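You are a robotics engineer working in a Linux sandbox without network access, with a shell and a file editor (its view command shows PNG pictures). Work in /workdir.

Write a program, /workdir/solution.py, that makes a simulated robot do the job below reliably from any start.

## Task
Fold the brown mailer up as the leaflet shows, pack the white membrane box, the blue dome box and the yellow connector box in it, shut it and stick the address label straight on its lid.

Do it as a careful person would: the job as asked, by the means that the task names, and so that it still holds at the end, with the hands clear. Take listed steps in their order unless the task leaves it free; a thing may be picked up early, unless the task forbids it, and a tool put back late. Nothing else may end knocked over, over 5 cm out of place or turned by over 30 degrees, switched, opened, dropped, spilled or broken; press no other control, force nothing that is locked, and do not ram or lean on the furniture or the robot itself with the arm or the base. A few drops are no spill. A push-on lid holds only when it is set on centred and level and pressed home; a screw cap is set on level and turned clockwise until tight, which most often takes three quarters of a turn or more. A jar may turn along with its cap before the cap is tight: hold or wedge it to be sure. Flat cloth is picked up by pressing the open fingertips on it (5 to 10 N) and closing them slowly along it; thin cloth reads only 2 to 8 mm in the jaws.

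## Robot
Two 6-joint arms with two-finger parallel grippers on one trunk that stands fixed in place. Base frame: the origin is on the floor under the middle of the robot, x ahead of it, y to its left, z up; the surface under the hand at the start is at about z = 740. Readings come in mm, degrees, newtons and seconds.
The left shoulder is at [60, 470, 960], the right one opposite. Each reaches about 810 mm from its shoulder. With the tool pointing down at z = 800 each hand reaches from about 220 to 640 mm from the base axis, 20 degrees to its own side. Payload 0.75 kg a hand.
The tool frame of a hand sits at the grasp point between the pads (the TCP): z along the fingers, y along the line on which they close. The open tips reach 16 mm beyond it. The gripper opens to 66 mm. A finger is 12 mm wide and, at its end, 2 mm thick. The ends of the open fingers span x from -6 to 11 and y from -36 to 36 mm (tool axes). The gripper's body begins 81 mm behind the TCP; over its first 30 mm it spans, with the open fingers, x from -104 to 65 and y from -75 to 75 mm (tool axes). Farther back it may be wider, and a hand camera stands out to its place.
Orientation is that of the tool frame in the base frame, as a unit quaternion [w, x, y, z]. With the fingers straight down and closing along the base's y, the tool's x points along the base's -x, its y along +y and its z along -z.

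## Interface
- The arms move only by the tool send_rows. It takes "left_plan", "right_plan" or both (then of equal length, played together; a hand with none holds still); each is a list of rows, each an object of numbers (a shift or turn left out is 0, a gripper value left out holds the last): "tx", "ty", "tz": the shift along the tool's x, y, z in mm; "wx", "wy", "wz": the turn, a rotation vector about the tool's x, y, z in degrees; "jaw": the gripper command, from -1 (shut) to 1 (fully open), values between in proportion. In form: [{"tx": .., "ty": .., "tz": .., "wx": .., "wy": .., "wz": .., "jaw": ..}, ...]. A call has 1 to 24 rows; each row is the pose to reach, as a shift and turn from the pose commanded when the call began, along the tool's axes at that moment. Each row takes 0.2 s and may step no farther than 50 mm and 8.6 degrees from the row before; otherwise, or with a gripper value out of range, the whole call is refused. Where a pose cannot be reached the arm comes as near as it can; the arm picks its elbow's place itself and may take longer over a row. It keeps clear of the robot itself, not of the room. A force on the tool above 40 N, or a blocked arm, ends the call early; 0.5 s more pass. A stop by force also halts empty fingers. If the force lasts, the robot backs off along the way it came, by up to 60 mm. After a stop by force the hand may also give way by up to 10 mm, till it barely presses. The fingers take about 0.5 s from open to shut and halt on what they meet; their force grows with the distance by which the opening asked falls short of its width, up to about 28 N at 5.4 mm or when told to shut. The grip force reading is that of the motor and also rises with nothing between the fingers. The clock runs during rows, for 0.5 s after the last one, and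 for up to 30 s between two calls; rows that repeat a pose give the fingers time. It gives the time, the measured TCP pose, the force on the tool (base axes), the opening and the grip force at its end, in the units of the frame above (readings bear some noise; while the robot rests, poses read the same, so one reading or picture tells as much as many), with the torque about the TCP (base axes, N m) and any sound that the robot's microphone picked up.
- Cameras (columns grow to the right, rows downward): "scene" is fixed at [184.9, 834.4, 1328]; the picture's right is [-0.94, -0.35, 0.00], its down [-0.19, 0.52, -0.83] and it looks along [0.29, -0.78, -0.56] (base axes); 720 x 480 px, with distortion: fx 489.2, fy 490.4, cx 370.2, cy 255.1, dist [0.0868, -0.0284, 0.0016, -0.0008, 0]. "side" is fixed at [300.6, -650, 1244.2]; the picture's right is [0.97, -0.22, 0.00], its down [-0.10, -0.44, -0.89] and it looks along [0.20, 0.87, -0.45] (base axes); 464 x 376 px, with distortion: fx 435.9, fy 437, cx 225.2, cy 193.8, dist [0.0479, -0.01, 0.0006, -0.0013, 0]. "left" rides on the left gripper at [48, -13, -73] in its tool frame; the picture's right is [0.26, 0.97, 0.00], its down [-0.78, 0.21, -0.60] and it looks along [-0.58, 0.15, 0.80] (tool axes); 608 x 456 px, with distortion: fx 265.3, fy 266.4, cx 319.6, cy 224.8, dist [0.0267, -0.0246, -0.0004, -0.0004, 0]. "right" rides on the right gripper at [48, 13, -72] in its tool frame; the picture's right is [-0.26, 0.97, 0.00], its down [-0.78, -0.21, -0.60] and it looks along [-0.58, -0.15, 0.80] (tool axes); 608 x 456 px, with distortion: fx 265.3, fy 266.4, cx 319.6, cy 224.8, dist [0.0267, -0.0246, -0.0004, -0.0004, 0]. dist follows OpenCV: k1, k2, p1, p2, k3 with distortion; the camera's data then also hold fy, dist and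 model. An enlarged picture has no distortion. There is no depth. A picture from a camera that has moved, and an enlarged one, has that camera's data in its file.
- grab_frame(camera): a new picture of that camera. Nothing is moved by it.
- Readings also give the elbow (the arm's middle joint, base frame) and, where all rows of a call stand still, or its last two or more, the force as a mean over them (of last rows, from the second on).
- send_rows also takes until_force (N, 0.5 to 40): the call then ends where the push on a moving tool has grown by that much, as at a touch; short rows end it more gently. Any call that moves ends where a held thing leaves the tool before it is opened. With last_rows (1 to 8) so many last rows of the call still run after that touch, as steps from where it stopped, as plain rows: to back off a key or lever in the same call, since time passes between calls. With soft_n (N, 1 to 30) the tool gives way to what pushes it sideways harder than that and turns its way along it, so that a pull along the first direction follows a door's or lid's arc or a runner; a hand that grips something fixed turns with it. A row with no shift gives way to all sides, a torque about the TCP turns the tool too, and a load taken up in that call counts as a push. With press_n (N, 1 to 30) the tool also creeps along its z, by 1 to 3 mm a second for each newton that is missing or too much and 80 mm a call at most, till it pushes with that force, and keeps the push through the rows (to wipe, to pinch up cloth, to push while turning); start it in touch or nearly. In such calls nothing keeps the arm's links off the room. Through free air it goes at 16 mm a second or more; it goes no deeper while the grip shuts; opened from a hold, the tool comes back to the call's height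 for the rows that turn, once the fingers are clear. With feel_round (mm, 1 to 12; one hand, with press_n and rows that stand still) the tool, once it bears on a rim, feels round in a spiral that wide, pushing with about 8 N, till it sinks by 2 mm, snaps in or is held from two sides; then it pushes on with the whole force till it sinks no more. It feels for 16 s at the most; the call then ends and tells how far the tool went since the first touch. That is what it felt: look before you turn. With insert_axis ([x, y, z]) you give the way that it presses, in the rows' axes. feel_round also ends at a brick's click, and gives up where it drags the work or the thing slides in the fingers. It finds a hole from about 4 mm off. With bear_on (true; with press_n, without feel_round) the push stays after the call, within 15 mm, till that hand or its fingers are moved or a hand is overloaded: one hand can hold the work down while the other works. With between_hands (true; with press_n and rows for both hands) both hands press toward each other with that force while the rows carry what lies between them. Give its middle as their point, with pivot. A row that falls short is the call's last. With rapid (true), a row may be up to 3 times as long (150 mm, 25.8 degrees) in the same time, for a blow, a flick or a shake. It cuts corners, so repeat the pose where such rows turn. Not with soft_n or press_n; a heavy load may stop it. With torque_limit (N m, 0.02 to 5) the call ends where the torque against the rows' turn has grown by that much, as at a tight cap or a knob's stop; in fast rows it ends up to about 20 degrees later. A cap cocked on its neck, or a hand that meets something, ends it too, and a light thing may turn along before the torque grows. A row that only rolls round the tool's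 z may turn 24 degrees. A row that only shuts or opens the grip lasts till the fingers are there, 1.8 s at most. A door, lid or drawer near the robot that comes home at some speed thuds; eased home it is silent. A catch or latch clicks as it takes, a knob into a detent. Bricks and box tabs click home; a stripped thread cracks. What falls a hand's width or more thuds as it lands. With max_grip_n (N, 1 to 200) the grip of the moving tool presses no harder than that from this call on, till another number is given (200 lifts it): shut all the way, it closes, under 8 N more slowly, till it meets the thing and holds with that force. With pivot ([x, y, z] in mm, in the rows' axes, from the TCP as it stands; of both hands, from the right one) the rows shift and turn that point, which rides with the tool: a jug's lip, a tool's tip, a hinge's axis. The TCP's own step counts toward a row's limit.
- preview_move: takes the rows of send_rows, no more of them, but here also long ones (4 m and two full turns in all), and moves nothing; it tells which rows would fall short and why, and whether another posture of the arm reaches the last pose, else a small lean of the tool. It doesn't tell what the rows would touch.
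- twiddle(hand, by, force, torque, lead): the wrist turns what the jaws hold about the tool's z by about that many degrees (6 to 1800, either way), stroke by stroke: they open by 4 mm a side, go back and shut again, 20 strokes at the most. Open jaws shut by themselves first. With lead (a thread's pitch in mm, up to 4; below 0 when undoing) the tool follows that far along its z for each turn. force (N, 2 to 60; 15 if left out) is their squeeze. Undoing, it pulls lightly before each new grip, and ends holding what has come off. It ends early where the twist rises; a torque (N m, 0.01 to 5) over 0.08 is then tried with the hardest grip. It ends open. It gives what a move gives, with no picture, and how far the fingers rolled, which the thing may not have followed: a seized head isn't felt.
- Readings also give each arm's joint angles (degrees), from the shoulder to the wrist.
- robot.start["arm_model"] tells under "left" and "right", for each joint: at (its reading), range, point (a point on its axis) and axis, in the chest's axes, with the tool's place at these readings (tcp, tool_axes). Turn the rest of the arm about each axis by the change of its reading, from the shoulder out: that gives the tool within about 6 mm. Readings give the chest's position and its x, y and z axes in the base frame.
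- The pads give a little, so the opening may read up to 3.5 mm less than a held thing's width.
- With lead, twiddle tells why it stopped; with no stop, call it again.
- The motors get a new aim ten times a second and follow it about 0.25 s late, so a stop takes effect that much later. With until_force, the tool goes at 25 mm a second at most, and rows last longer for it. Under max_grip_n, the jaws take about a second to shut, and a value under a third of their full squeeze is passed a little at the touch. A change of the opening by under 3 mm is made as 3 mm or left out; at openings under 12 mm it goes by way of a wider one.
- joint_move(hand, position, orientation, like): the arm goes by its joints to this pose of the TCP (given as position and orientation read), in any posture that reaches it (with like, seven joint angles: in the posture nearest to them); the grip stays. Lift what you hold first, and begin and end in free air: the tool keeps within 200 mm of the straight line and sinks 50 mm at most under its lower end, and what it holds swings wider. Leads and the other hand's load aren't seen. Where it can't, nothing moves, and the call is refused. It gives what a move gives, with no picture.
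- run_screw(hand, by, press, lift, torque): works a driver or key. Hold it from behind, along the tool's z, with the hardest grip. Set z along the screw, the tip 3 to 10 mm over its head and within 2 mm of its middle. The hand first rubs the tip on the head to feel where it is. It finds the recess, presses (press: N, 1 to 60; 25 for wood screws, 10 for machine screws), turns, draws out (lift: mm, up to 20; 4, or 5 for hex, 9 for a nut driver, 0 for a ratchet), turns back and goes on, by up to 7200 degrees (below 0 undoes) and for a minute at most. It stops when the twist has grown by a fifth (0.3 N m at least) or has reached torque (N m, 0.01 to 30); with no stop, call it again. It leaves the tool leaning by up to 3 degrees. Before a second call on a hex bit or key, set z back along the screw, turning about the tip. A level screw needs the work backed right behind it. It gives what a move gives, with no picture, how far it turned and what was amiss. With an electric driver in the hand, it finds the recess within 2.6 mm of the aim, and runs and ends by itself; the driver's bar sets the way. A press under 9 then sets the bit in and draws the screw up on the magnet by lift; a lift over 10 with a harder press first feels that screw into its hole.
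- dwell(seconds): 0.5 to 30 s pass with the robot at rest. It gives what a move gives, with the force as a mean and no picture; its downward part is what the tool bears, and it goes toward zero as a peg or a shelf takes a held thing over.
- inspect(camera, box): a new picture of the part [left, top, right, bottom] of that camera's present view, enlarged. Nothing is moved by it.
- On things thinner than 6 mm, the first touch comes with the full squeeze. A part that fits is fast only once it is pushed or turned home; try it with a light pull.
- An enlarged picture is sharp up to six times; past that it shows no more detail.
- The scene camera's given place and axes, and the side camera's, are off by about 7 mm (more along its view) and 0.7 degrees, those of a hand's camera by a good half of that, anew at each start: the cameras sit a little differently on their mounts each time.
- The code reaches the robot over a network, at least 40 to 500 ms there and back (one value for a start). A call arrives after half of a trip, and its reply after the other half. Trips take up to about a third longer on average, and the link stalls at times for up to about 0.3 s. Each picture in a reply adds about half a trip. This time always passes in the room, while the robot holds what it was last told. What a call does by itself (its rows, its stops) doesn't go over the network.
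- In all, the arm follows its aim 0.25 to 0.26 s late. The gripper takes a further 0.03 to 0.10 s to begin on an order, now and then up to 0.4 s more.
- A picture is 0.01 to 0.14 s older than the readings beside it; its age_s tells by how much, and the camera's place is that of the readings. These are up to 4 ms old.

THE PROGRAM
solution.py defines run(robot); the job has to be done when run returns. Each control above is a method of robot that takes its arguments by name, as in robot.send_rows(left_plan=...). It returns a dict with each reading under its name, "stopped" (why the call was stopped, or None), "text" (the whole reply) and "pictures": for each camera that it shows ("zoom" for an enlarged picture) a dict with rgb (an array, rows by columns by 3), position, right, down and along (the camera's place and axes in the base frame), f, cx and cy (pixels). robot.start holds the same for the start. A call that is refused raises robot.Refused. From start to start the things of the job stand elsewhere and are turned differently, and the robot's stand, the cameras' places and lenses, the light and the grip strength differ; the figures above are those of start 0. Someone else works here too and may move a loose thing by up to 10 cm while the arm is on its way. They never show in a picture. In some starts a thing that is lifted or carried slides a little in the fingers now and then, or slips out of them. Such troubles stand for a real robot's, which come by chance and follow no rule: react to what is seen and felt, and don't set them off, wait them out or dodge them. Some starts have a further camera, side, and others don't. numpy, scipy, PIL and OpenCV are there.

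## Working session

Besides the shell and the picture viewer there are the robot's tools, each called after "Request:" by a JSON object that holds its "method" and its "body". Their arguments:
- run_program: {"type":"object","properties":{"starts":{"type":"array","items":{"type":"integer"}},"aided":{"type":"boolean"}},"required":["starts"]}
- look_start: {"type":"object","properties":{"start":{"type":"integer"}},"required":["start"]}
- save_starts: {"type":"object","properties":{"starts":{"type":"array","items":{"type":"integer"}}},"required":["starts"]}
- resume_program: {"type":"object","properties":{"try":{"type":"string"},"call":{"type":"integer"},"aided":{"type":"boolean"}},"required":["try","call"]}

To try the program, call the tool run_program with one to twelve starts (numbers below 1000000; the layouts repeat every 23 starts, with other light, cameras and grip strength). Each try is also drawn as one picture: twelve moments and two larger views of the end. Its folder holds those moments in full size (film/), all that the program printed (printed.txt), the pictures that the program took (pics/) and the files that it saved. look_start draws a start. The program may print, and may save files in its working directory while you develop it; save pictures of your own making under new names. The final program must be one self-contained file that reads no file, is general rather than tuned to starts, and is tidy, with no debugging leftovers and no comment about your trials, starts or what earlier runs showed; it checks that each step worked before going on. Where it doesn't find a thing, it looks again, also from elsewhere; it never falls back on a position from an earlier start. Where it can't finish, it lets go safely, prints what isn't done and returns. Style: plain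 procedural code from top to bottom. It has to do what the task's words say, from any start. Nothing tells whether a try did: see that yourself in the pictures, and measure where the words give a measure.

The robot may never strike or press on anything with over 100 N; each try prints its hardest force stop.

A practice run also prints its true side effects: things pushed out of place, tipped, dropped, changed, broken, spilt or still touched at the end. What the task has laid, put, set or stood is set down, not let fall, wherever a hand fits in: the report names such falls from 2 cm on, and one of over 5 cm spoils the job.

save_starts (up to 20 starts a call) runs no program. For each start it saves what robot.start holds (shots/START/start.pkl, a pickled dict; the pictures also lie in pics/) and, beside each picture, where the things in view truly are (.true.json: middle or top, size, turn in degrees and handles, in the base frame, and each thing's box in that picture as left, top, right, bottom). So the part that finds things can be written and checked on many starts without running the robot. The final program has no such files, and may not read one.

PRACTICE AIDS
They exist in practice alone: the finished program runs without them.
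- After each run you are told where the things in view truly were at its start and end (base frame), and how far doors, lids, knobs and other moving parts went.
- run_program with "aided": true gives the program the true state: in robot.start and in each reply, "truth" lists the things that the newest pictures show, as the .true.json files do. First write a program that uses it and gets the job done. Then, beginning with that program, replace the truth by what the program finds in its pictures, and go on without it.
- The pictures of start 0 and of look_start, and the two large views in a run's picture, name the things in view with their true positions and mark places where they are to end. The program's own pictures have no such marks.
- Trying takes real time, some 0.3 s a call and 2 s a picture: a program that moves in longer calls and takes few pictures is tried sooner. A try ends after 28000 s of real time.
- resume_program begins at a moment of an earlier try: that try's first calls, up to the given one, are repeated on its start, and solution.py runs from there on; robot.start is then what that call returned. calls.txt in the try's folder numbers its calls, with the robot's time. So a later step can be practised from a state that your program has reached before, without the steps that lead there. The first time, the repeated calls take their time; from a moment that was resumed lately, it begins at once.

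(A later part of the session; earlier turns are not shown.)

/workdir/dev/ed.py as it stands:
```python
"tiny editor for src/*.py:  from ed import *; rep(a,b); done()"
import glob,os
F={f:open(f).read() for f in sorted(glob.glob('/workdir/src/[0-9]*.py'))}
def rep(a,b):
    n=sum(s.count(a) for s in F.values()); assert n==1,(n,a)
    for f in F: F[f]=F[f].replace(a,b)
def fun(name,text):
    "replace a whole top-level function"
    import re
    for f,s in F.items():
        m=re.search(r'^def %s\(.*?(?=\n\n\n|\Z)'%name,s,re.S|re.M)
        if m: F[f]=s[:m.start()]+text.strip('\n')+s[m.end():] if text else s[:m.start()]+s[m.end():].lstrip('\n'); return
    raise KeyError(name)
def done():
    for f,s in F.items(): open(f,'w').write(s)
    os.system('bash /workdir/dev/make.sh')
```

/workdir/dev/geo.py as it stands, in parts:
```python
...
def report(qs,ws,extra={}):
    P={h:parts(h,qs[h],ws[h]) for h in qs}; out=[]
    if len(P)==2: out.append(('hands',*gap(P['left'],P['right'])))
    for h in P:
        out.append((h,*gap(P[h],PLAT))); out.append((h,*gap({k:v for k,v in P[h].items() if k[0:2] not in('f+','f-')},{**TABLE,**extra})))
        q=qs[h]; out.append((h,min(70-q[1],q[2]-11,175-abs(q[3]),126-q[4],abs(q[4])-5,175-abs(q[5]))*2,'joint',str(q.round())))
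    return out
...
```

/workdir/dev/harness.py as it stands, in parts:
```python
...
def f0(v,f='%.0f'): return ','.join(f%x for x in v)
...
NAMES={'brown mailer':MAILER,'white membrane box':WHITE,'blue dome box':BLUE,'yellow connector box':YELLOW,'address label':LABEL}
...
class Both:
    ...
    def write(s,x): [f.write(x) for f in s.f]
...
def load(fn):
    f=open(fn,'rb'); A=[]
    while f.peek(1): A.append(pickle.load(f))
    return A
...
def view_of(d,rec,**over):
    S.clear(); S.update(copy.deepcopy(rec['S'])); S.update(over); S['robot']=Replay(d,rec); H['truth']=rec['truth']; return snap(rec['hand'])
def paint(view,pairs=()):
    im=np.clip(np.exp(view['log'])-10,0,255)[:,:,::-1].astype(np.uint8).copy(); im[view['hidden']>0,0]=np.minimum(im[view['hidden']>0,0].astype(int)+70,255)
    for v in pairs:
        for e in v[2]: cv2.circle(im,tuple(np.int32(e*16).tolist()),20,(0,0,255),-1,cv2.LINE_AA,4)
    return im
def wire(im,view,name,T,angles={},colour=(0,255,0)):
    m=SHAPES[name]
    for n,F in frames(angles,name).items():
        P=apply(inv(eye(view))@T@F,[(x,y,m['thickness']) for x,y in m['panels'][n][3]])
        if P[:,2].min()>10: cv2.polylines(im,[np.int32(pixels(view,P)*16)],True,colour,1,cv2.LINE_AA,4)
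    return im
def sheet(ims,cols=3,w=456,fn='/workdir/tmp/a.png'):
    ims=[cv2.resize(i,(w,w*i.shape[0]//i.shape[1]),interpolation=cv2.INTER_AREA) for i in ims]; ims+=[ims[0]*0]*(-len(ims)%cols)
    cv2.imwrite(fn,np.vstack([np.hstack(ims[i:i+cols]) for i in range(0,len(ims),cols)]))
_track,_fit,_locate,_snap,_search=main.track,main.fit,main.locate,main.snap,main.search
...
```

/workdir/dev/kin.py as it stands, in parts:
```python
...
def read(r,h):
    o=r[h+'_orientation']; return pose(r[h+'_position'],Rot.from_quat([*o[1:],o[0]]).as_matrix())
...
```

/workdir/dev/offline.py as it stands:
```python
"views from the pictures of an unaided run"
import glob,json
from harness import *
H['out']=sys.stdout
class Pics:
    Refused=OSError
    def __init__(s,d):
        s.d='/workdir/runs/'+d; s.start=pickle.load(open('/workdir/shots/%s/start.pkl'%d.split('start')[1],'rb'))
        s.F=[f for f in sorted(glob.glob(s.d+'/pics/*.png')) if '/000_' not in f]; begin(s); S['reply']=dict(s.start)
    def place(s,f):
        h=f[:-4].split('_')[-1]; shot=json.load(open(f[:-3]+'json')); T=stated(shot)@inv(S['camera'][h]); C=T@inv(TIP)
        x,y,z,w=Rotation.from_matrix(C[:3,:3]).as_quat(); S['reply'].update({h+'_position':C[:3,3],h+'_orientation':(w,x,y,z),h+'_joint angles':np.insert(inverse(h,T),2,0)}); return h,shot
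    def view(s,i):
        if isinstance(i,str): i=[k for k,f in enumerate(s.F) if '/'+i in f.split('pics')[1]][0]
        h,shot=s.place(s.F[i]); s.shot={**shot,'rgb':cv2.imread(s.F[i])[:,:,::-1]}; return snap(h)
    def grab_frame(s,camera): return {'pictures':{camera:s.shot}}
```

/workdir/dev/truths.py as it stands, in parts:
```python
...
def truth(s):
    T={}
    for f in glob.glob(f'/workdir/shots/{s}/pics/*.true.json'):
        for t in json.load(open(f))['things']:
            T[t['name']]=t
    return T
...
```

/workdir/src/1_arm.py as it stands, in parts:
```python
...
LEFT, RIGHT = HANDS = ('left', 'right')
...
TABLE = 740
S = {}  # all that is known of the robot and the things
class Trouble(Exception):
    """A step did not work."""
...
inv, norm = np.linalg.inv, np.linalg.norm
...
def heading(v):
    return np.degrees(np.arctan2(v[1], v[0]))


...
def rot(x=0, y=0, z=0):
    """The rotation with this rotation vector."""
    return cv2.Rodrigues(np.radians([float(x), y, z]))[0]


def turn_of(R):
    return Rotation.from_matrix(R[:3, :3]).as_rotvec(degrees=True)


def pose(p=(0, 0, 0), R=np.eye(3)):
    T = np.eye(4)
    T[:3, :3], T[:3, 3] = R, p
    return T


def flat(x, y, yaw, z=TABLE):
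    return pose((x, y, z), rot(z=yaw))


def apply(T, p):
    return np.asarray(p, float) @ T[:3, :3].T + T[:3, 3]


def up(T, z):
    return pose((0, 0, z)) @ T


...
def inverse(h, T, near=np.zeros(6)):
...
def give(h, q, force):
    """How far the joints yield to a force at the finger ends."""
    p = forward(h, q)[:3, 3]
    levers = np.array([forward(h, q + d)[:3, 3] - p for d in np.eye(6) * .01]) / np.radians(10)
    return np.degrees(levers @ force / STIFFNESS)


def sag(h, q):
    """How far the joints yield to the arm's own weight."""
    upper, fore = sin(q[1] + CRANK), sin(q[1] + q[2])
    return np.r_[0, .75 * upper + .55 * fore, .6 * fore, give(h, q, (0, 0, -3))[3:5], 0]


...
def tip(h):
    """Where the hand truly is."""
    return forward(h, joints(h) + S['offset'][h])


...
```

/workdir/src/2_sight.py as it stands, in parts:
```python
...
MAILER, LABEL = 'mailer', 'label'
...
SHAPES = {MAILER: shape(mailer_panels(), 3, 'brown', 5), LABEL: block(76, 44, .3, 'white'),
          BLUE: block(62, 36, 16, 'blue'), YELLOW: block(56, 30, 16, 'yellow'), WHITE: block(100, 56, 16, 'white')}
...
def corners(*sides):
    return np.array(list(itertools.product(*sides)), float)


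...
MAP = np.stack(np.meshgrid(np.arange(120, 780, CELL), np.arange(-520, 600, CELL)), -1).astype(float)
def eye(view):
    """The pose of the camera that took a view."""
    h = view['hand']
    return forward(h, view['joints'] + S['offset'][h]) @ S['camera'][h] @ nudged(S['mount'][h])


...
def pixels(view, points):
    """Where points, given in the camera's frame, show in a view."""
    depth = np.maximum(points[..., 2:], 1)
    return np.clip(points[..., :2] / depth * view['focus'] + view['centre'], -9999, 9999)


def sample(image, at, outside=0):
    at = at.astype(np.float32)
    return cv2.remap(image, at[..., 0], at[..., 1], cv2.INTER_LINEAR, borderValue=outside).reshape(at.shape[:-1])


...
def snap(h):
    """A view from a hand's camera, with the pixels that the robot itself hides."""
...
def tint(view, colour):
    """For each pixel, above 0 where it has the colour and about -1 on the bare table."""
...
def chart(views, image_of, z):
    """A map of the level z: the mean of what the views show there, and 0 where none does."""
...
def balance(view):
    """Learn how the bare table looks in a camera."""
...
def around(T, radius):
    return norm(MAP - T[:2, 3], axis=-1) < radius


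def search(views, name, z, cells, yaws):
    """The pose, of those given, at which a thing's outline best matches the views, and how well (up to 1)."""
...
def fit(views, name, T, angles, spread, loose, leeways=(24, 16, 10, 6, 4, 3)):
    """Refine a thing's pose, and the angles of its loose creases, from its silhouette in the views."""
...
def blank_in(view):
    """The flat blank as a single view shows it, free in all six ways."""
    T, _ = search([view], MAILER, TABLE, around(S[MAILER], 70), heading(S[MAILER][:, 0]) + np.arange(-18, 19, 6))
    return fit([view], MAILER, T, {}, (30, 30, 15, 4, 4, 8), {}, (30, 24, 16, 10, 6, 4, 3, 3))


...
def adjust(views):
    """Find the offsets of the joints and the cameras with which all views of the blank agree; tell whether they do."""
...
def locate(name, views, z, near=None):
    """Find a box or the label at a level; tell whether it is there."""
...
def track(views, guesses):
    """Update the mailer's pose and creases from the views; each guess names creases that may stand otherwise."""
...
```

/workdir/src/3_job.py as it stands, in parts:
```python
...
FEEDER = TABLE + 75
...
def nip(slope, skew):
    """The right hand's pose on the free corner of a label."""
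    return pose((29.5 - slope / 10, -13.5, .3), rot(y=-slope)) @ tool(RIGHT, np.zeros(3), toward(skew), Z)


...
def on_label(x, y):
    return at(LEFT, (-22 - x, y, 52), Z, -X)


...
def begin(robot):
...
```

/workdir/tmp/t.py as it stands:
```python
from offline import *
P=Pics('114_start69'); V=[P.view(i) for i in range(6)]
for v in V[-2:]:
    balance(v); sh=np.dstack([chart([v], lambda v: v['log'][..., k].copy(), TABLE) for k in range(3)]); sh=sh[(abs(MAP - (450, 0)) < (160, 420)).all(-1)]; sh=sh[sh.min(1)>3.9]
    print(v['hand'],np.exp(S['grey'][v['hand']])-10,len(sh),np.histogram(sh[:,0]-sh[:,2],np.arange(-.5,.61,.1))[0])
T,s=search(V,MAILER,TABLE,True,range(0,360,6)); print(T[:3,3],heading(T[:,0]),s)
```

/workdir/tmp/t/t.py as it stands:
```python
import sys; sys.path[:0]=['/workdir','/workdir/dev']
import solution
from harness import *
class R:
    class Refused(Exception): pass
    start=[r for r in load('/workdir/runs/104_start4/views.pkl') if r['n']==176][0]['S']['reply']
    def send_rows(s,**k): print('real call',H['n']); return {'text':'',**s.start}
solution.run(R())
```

```bash
cd /workdir; cat > tmp/e2.py <<'EOF'
from ed import *
fun('balance','''def balance(view):
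    """Learn how the bare table looks in a camera: it is the bluest of the large areas that are nearly grey."""
    shades = np.dstack([chart([view], lambda v: v['log'][..., k].copy(), TABLE) for k in range(3)])
    shades = shades[(abs(MAP - (450, 0)) < (160, 400)).all(-1)]
    shades = shades[(shades.min(1) > 3.9) & (np.ptp(shades, axis=1) < .42)]
    if len(shades) < 200:
        raise Trouble('the table is not in view')
    warm = shades[:, 0] - shades[:, 2]
    S['grey'][view['hand']] = np.median(shades[warm < np.percentile(warm, 20) + .12], 0)
''')
done()
EOF
dev/py /workdir/tmp/e2.py; dev/py /workdir/tmp/t.py; cat > tmp/t2.py <<'EOF'
from offline import *
for d in sorted(glob.glob('/workdir/runs/11[012]_*')):
    R=load(d+'/views.pkl'); o=[]
    for r in R[4:6]:
        v=view_of(d,r); balance(v); g=S['grey'][v['hand']]; o.append('%s %s'%(f0(np.exp(g)-10),f0(100*(g-R[30]['S']['grey'][v['hand']]))))
    print(d[-7:],*o,end=' | ')
EOF
dev/py /workdir/tmp/t2.py; cat dev/truths.py | head -20
```

```text
left [125.6 142.0 159.5] 7876 [  23   32 3235  138   84  100  166 3900    0    0    0]
right [120.4 137.4 153.8] 7360 [   0  104 5037  291  357   80  250 1241    0    0    0]
[380.0 160.0 740.0] -78.0 0.7806119918823242
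start23 117,123,121 -0,-0,0 109,113,112 0,0,0 | start28 133,141,140 0,0,0 104,109,106 -0,-0,-0 | start29 122,136,143 -2,-2,1 109,117,123 -1,-0,1 | start31 104,107,106 -0,-0,0 140,143,140 -0,-0,0 | start35 126,135,139 -0,-0,0 120,132,138 -1,-0,1 | start37 116,129,136 -1,-1,1 148,149,149 0,0,0 | start39 110,115,118 -1,-1,-0 101,108,113 0,0,1 | start41 96,104,107 -0,-0,0 118,123,123 -1,-1,-0 | start42 136,139,141 0,0,0 113,116,116 -1,-0,-0 | start43 144,164,174 -3,-3,3 128,139,142 -1,-1,-1 | start44 144,155,160 -0,0,1 147,153,155 0,0,0 | start45 129,130,128 -0,0,0 130,131,131 0,0,0 | start24 136,146,148 -0,-0,0 158,171,173 -0,-0,0 | start25 120,125,128 -0,-0,-0 106,118,127 -13,-12,-1 | start26 106,114,121 -1,-1,-0 133,142,149 -0,0,0 | start27 158,164,160 -0,-0,0 142,150,148 -0,0,0 | start30 137,152,160 -2,-2,3 128,130,130 -0,-0,0 | start32 127,127,119 0,0,1 149,159,155 0,0,1 | start33 131,142,148 -0,-0,0 107,110,111 -1,-1,-1 | start34 129,135,134 -0,-0,0 130,120,110 0,0,0 | start36 131,140,144 -0,-0,0 117,128,132 -1,0,3 | start40 113,131,139 -10,-7,4 136,144,144 -11,-11,-11 | start54 150,147,148 -0,-0,0 119,127,138 -1,-1,-0 | start61 124,120,113 -0,0,0 123,128,126 0,0,0 | start46 131,135,130 0,0,0 122,140,150 -2,-1,3 | start51 118,120,118 0,0,1 113,117,116 -0,-0,-0 | start52 122,122,118 0,0,0 121,123,119 0,1,1 | start53 124,132,135 -0,-0,0 120,128,133 -1,-0,0 | start58 115,120,119 -0,-0,0 124,131,131 0,0,0 | start60 120,133,143 -2,-2,2 108,117,128 -5,-5,-1 | start62 120,129,131 -0,-0,0 126,128,128 0,1,1 | start64 105,110,112 -0,-0,0 106,110,111 -1,-0,1 | start65 129,141,139 0,0,0 130,138,138 -0,-0,-0 | start66 125,136,148 -3,-3,3 103,115,126 -7,-7,-0 | start67 130,133,130 -0,-0,0 117,118,109 -0,-0,-0 | start68 147,155,160 -0,-0,0 138,142,144 0,0,0 | import json,glob,pickle
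def truth(s):
    T={}
    for f in glob.glob(f'/workdir/shots/{s}/pics/*.true.json'):
        for t in json.load(open(f))['things']:
            T[t['name']]=t
    return T
if __name__=='__main__':
  for s in range(40):
    T=truth(s)
    d=pickle.load(open(f'/workdir/shots/{s}/start.pkl','rb'))
    print(s,' | '.join(f"{n[:6]} {[int(x) for x in T[n]['centre']]} {[int(x) for x in T[n]['size']]} {T[n]['yaw']:.0f}" if n in T else n+' --' for n in ['brown mailer','white membrane box','blue dome box','yellow connector box','address label']))
  for s in range(40):
    d=pickle.load(open(f'/workdir/shots/{s}/start.pkl','rb'))
    print(s,d['left_position'],d['right_position'],d['chest position'],d['pictures']['scene']['position'],d['pictures']['scene']['f'],d['pictures']['scene']['rgb'].shape,d['pictures'].get('side',{}).get('position'),d['pictures']['left']['f'])
  A={}
  for s in range(40):
    for n,t in truth(s).items(): A.setdefault(n,[]).append(s)
  for n in A: print(n,len(A[n]))
  for n,t in truth(0).items(): print(t)
```

```bash
cd /workdir; cat > dev/tints.py <<'EOF'
from offline import *
import truths
class St:
    def __init__(s,n): s.start=pickle.load(open(f'/workdir/shots/{n}/start.pkl','rb'))
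    def grab_frame(s,camera): return s.start
rows={}
for n in sorted(map(int,os.listdir('/workdir/shots'))):
    begin(St(n)); T=truths.truth(n)
    for h in HANDS:
        v=snap(h)
        try: balance(v)
        except Trouble: print('no table',n,h); continue
        g=S['grey'][h]; rows.setdefault('cast',[]).append((g[0]-g[2],n,h[0])); rows.setdefault('level',[]).append((g.mean(),n,h[0]))
        for tn,name in NAMES.items():
            if tn not in T: continue
            X=flat(*T[tn]['centre'][:2],T[tn]['yaw'],815 if name==LABEL else 740)
            P=apply(inv(eye(v))@X,corners((-25,0,25),(-12,0,12),(SHAPES[name]['thickness'],))); px=pixels(v,P)[None]
            if sample(cv2.dilate(v['hidden'],np.ones((61,61))),px,1).any(): continue
            z=815 if name==LABEL else 740
            Y,sc=search([v],name,z,around(X,60),T[tn]['yaw']+np.arange(-8,9,4))
            if name==MAILER: S[MAILER]=Y; f=blank_in(v); rows.setdefault('mailer share',[]).append((f['share'],n,h[0])); continue
            f=_fit([v],name,Y,{},(10,10,.5,.3,.3,8),{},(10,6,4,3))
            rows.setdefault(name,[]).append((sc,n,h[0])); rows.setdefault(name+' share',[]).append((f['share'],n,h[0]))
for k,v in rows.items():
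    v.sort(); print(k,len(v),'median %.2f'%v[len(v)//2][0],'max %.2f'%v[-1][0],*['%.2f(%d%s)'%x for x in v[:6]])
EOF
sed -i 's/^from offline import \*/from offline import *\nfrom harness import _fit/' dev/tints.py; dev/py tints.py
```

```text
cast 164 median -0.07 max 0.16 -0.29(1r) -0.25(1014r) -0.23(69r) -0.22(1006r) -0.22(69l) -0.19(1034r)
level 164 median 4.92 max 5.14 4.62(2r) 4.71(1008r) 4.72(4r) 4.73(1033r) 4.73(1037r) 4.73(1024l)
blue box 42 median 0.87 max 0.91 0.72(14l) 0.75(1007l) 0.75(1035l) 0.76(23l) 0.77(28l) 0.79(5l)
blue box share 42 median 0.99 max 0.99 0.85(1020l) 0.97(19l) 0.97(1006l) 0.97(1008l) 0.97(1009l) 0.98(14l)
yellow box 33 median 0.86 max 0.90 0.77(1009l) 0.80(1033l) 0.81(1010l) 0.81(1026l) 0.82(1035l) 0.82(0l)
yellow box share 33 median 0.99 max 0.99 0.71(28l) 0.77(1035l) 0.78(0l) 0.88(5l) 0.94(37l) 0.94(1000l)
white box 27 median 0.88 max 0.93 0.79(14l) 0.82(37l) 0.83(19l) 0.84(1016l) 0.84(30l) 0.84(7l)
white box share 27 median 0.98 max 0.99 0.78(7l) 0.84(1019l) 0.88(14l) 0.94(19l) 0.94(37l) 0.95(30l)
mailer share 11 median 0.97 max 0.99 0.06(1026l) 0.12(16l) 0.96(1024l) 0.97(1031r) 0.97(10l) 0.97(1016l)
label 11 median 0.84 max 0.91 0.72(1033r) 0.80(27r) 0.81(1039r) 0.83(1016r) 0.83(1001r) 0.84(4r)
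label share 11 median 0.98 max 0.99 0.69(1033r) 0.76(1039r) 0.89(27r) 0.96(21r) 0.97(1016r) 0.98(4r)
```

```bash
cd /workdir; cat > tmp/t.py <<'EOF'
from offline import *
import truths
class St:
    def __init__(s,n): s.start=pickle.load(open(f'/workdir/shots/{n}/start.pkl','rb'))
    def grab_frame(s,camera): return s.start
ims=[]
for n in (1026,16):
    begin(St(n)); v=snap(LEFT); balance(v); print(np.exp(S['grey'][LEFT])-10); ims+=[paint(v),cv2.cvtColor(np.uint8(tint(v,'brown')*80+128),cv2.COLOR_GRAY2BGR)]
sheet(ims,4,320)
EOF
dev/py /workdir/tmp/t.py
```

```text
[137.2 141.5 141.9]
[108.7 114.1 117.7]
```

View /workdir/tmp/a.png

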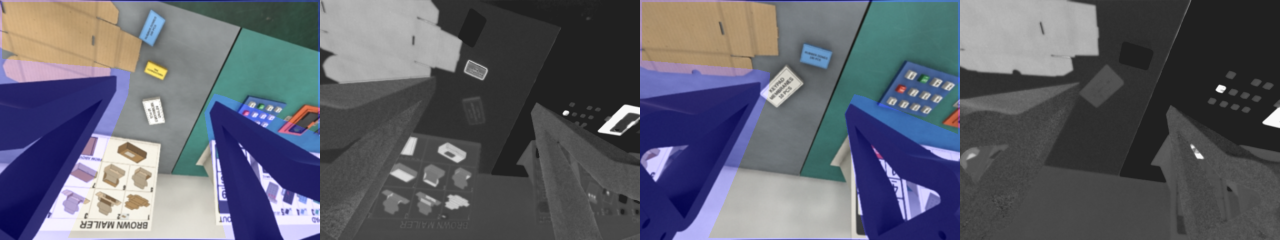

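```bash
cd /workdir; cat >> dev/offline.py <<'EOF'
def calibrated(d):
    P=Pics(d); P.place(P.F[1]); V=[]
    for i in range(20):
        if i<6 and i%2==0: P.place(P.F[i+1])
        if i==13: P.place(P.F[4])
        V.append(P.view(i))
    for v in V[4:6]: balance(v)
    S[MAILER],_=search(V[:6],MAILER,TABLE,True,range(0,360,6)); ok=adjust(V); P.V=V; return P
EOF
cat > tmp/t.py <<'EOF'
from offline import *
import geo,harness
P=calibrated('114_start72'); print(S['offset'])
main.locate(LABEL,P.V,FEEDER)
S[MAILER]=flat(368,102,-79); S['angles']={n:90 for n in SHAPES[MAILER]['panels'] if n!='base'}
P.place([f for f in P.F if '/721' in f][0]); S['reply']['right_gripper_width']=0
main.track([P.view('720'),P.view('721')],()); print(S[MAILER][:3,3],heading(S[MAILER][:,0]))
def holder(slope,z=0): return S[MAILER] @ pose((22 - 38, 0, 51 + z), rot(y=-slope)) @ pose((38, 0, 0)) @ grip
for skew in (-30,-15,8,20):
    grip=pose(-2.5*X)@nip(0,skew); D=inv(holder(24,85))@tip(RIGHT); print(skew,D[:3,3],turn_of(D))
    if norm(turn_of(D))<4: break
TR=up(tip(RIGHT),-61); v=P.view('723')
f=fit([v], LABEL, TR @ inv(grip), {}, (8, 8, 2, 4, 6, 15), {}, (30, 20, 12, 6, 4, 3)); D=inv(TR@inv(grip))@f['pose']; print(f['share'],D[:3,3],turn_of(D))
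grip=inv(f['pose'])@TR
T=pose(holder(5)[:3,3],holder(28)[:3,:3]); print((inv(S[MAILER])@T).round(2)*[10,10,10,1])
for w in (0,12):
  for push in (0,14):
    qL=inverse(LEFT,on_label(-22,0))-S['offset'][LEFT]; qL=qL-sag(LEFT,qL)+give(LEFT,qL,-push*Z); qR=inverse(RIGHT,up(T,4))-S['offset'][RIGHT]; qR-=sag(RIGHT,qR)
    print(w,push,[(a,round(b),c,d) for a,b,c,d in geo.report({LEFT:qL,RIGHT:qR},{LEFT:16,RIGHT:w}) if b<45 or c=='joint'])
EOF
dev/py /workdir/tmp/t.py
```

```text
{'left': array([-0.9, -0.0, -0.2,  1.0,  3.0, -0.1]), 'right': array([ 1.0,  0.2, -0.2, -1.2,  0.6,  2.1])}
#0  label ok 0.81 0.97/606 512,-249,-100 ?
#0  LOOK 0.98/202 was ? is ?
[369.3 103.2 740.0] -78.80578658262215
-30 [3.2 1.1 3.5] [-0.2  0.5  0.3]
0.2608695652173913 [-2.7 23.7  1.1] [  3.3  -4.5 -22.4]
[[ -1.5  -4.1  -9.0  63.4]
 [ -9.9   0.7   1.3 -23.1]
 [  0.1   9.1  -4.2  56.1]
 [  0.0   0.0   0.0   1.0]]
0 0 [('hands', 25, 'f-1', 'f-1'), ('left', 69, 'joint', '[50.0 36.0 85.0 -1.0 55.0 61.0]'), ('right', 39, 'rail', 'table'), ('right', 51, 'joint', '[ 44.0  45.0  96.0 110.0  45.0 -52.0]')]
0 14 [('hands', 22, 'rail', 'f+1'), ('left', 66, 'joint', '[50.0 37.0 86.0 -1.0 55.0 61.0]'), ('right', 39, 'rail', 'table'), ('right', 51, 'joint', '[ 44.0  45.0  96.0 110.0  45.0 -52.0]')]
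12 0 [('hands', 26, 'f-1', 'f+1'), ('left', 69, 'joint', '[50.0 36.0 85.0 -1.0 55.0 61.0]'), ('right', 39, 'rail', 'table'), ('right', 51, 'joint', '[ 44.0  45.0  96.0 110.0  45.0 -52.0]')]
12 14 [('hands', 19, 'rail', 'f+1'), ('left', 66, 'joint', '[50.0 37.0 86.0 -1.0 55.0 61.0]'), ('right', 39, 'rail', 'table'), ('right', 51, 'joint', '[ 44.0  45.0  96.0 110.0  45.0 -52.0]')]
```

```bash
cd /workdir; python3 - <<'EOF'
s=open('/workdir/tmp/t.py').read()
s=s.replace("v=P.view('723')","S['reply']['right_position']=S['reply']['right_position']-(0,0,61); v=P.view('723'); g0=grip")
s=s.replace("grip=inv(f['pose'])@TR","sheet([wire(wire(paint(v,f['pairs']),v,LABEL,f['pose']),v,LABEL,TR@inv(g0),{},(255,0,0))[:228,50:354]],1,608); grip=inv(f['pose'])@TR")
open('/workdir/tmp/t.py','w').write(s)
EOF
dev/py /workdir/tmp/t.py | tail -9; cat dev/labels.py | head -30
```

```text
0.2835820895522388 [-5.7 24.7  0.1] [ -0.3   3.1 -20.4]
[[ -1.4  -5.1  -8.5  65.4]
 [ -9.9  -0.1   1.7 -24.4]
 [ -1.0   8.6  -5.0  60.2]
 [  0.0   0.0   0.0   1.0]]
0 0 [('hands', 23, 'rail', 'rail'), ('left', 69, 'joint', '[50.0 36.0 85.0 -1.0 55.0 61.0]'), ('right', 58, 'joint', '[ 45.0  41.0  98.0 106.0  38.0 -52.0]')]
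0 14 [('hands', 18, 'rail', 'f+1'), ('left', 66, 'joint', '[50.0 37.0 86.0 -1.0 55.0 61.0]'), ('right', 58, 'joint', '[ 45.0  41.0  98.0 106.0  38.0 -52.0]')]
12 0 [('hands', 20, 'rail', 'f+1'), ('left', 69, 'joint', '[50.0 36.0 85.0 -1.0 55.0 61.0]'), ('right', 58, 'joint', '[ 45.0  41.0  98.0 106.0  38.0 -52.0]')]
12 14 [('hands', 14, 'rail', 'f+1'), ('left', 66, 'joint', '[50.0 37.0 86.0 -1.0 55.0 61.0]'), ('right', 58, 'joint', '[ 45.0  41.0  98.0 106.0  38.0 -52.0]')]
import sys,glob,re
from harness import *
for d in sorted(sum([glob.glob('/workdir/runs/%s_*'%a) for a in sys.argv[1:]],[])):
    R=dict(load(d+'/replies.pkl')); L=[l for l in open(d+'/full.txt')]
    i=next((i for i,l in enumerate(L) if l.startswith('== lay the label')),None)
    if i is None: continue
    N=[l for l in L[i:] if re.match(r'#\d+ \d+ ',l)]
    j=next((j for j,l in enumerate(N) if ' bear:' in l),None)
    if j is None: continue
    ns=[int(l.split()[0][1:]) for l in N]; M=None; T={}; A={}; B=None
    for n in sorted(R):
        D=digest(R[n].get('truth')); M=D.get(MAILER,M); B=D.get(LABEL,B); T[n]=M; A[n]=B
    def rel(n):
        m=T[n]; p=inv(flat(m[0],m[1],m[3]))@[*A[n][:3],1]; return f0([*p[:3],wrap(A[n][3]-m[3]),A[n][4]])
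    print(d[-11:],N[j-1].split()[3],rel(ns[j-1]),'| FL',f0(R[ns[j+2]]['left_contact_force']),*['| %s m%.0f %s F%s'%(N[k].split()[3],norm(np.subtract(T[ns[k]][:2],T[ns[j]][:2])),rel(ns[k]),f0(R[ns[k]]['right_contact_force'])) for k in (j+3,j+4)],'| m%.0f'%norm(np.subtract(T[ns[j+5]][:2],T[ns[j]][:2])),'end',rel(ns[-1]))
```

View /workdir/tmp/a.png

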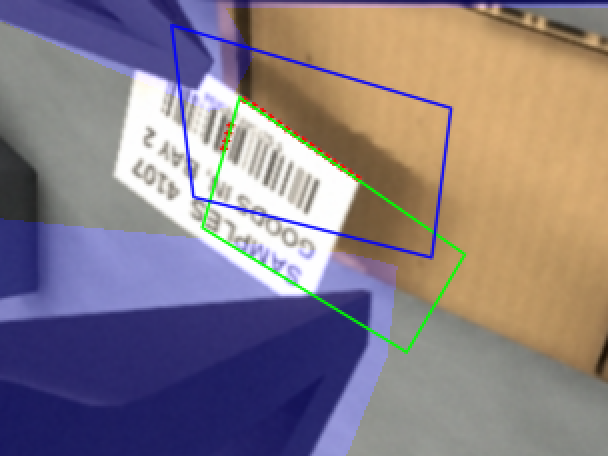

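```bash
cd /workdir; ls; wc -l main.py src/*.py; cat tmp/t.py
```

```text
__pycache__
dev
main.py
pics
runs
shots
solution.py
src
start0
tmp
  1742 main.py
   307 src/1_arm.py
   448 src/2_sight.py
   982 src/3_job.py
  3479 total
from offline import *
import geo,harness
P=calibrated('114_start72'); print(S['offset'])
main.locate(LABEL,P.V,FEEDER)
S[MAILER]=flat(368,102,-79); S['angles']={n:90 for n in SHAPES[MAILER]['panels'] if n!='base'}
P.place([f for f in P.F if '/721' in f][0]); S['reply']['right_gripper_width']=0
main.track([P.view('720'),P.view('721')],()); print(S[MAILER][:3,3],heading(S[MAILER][:,0]))
def holder(slope,z=0): return S[MAILER] @ pose((22 - 38, 0, 51 + z), rot(y=-slope)) @ pose((38, 0, 0)) @ grip
for skew in (-30,-15,8,20):
    grip=pose(-2.5*X)@nip(0,skew); D=inv(holder(24,85))@tip(RIGHT); print(skew,D[:3,3],turn_of(D))
    if norm(turn_of(D))<4: break
TR=up(tip(RIGHT),-61); S['reply']['right_position']=S['reply']['right_position']-(0,0,61); v=P.view('723'); g0=grip
f=fit([v], LABEL, TR @ inv(grip), {}, (8, 8, 2, 4, 6, 15), {}, (30, 20, 12, 6, 4, 3)); D=inv(TR@inv(grip))@f['pose']; print(f['share'],D[:3,3],turn_of(D))
sheet([wire(wire(paint(v,f['pairs']),v,LABEL,f['pose']),v,LABEL,TR@inv(g0),{},(255,0,0))[:228,50:354]],1,608); grip=inv(f['pose'])@TR
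T=pose(holder(5)[:3,3],holder(28)[:3,:3]); print((inv(S[MAILER])@T).round(2)*[10,10,10,1])
for w in (0,12):
  for push in (0,14):
    qL=inverse(LEFT,on_label(-22,0))-S['offset'][LEFT]; qL=qL-sag(LEFT,qL)+give(LEFT,qL,-push*Z); qR=inverse(RIGHT,up(T,4))-S['offset'][RIGHT]; qR-=sag(RIGHT,qR)
    print(w,push,[(a,round(b),c,d) for a,b,c,d in geo.report({LEFT:qL,RIGHT:qR},{LEFT:16,RIGHT:w}) if b<45 or c=='joint'])
```

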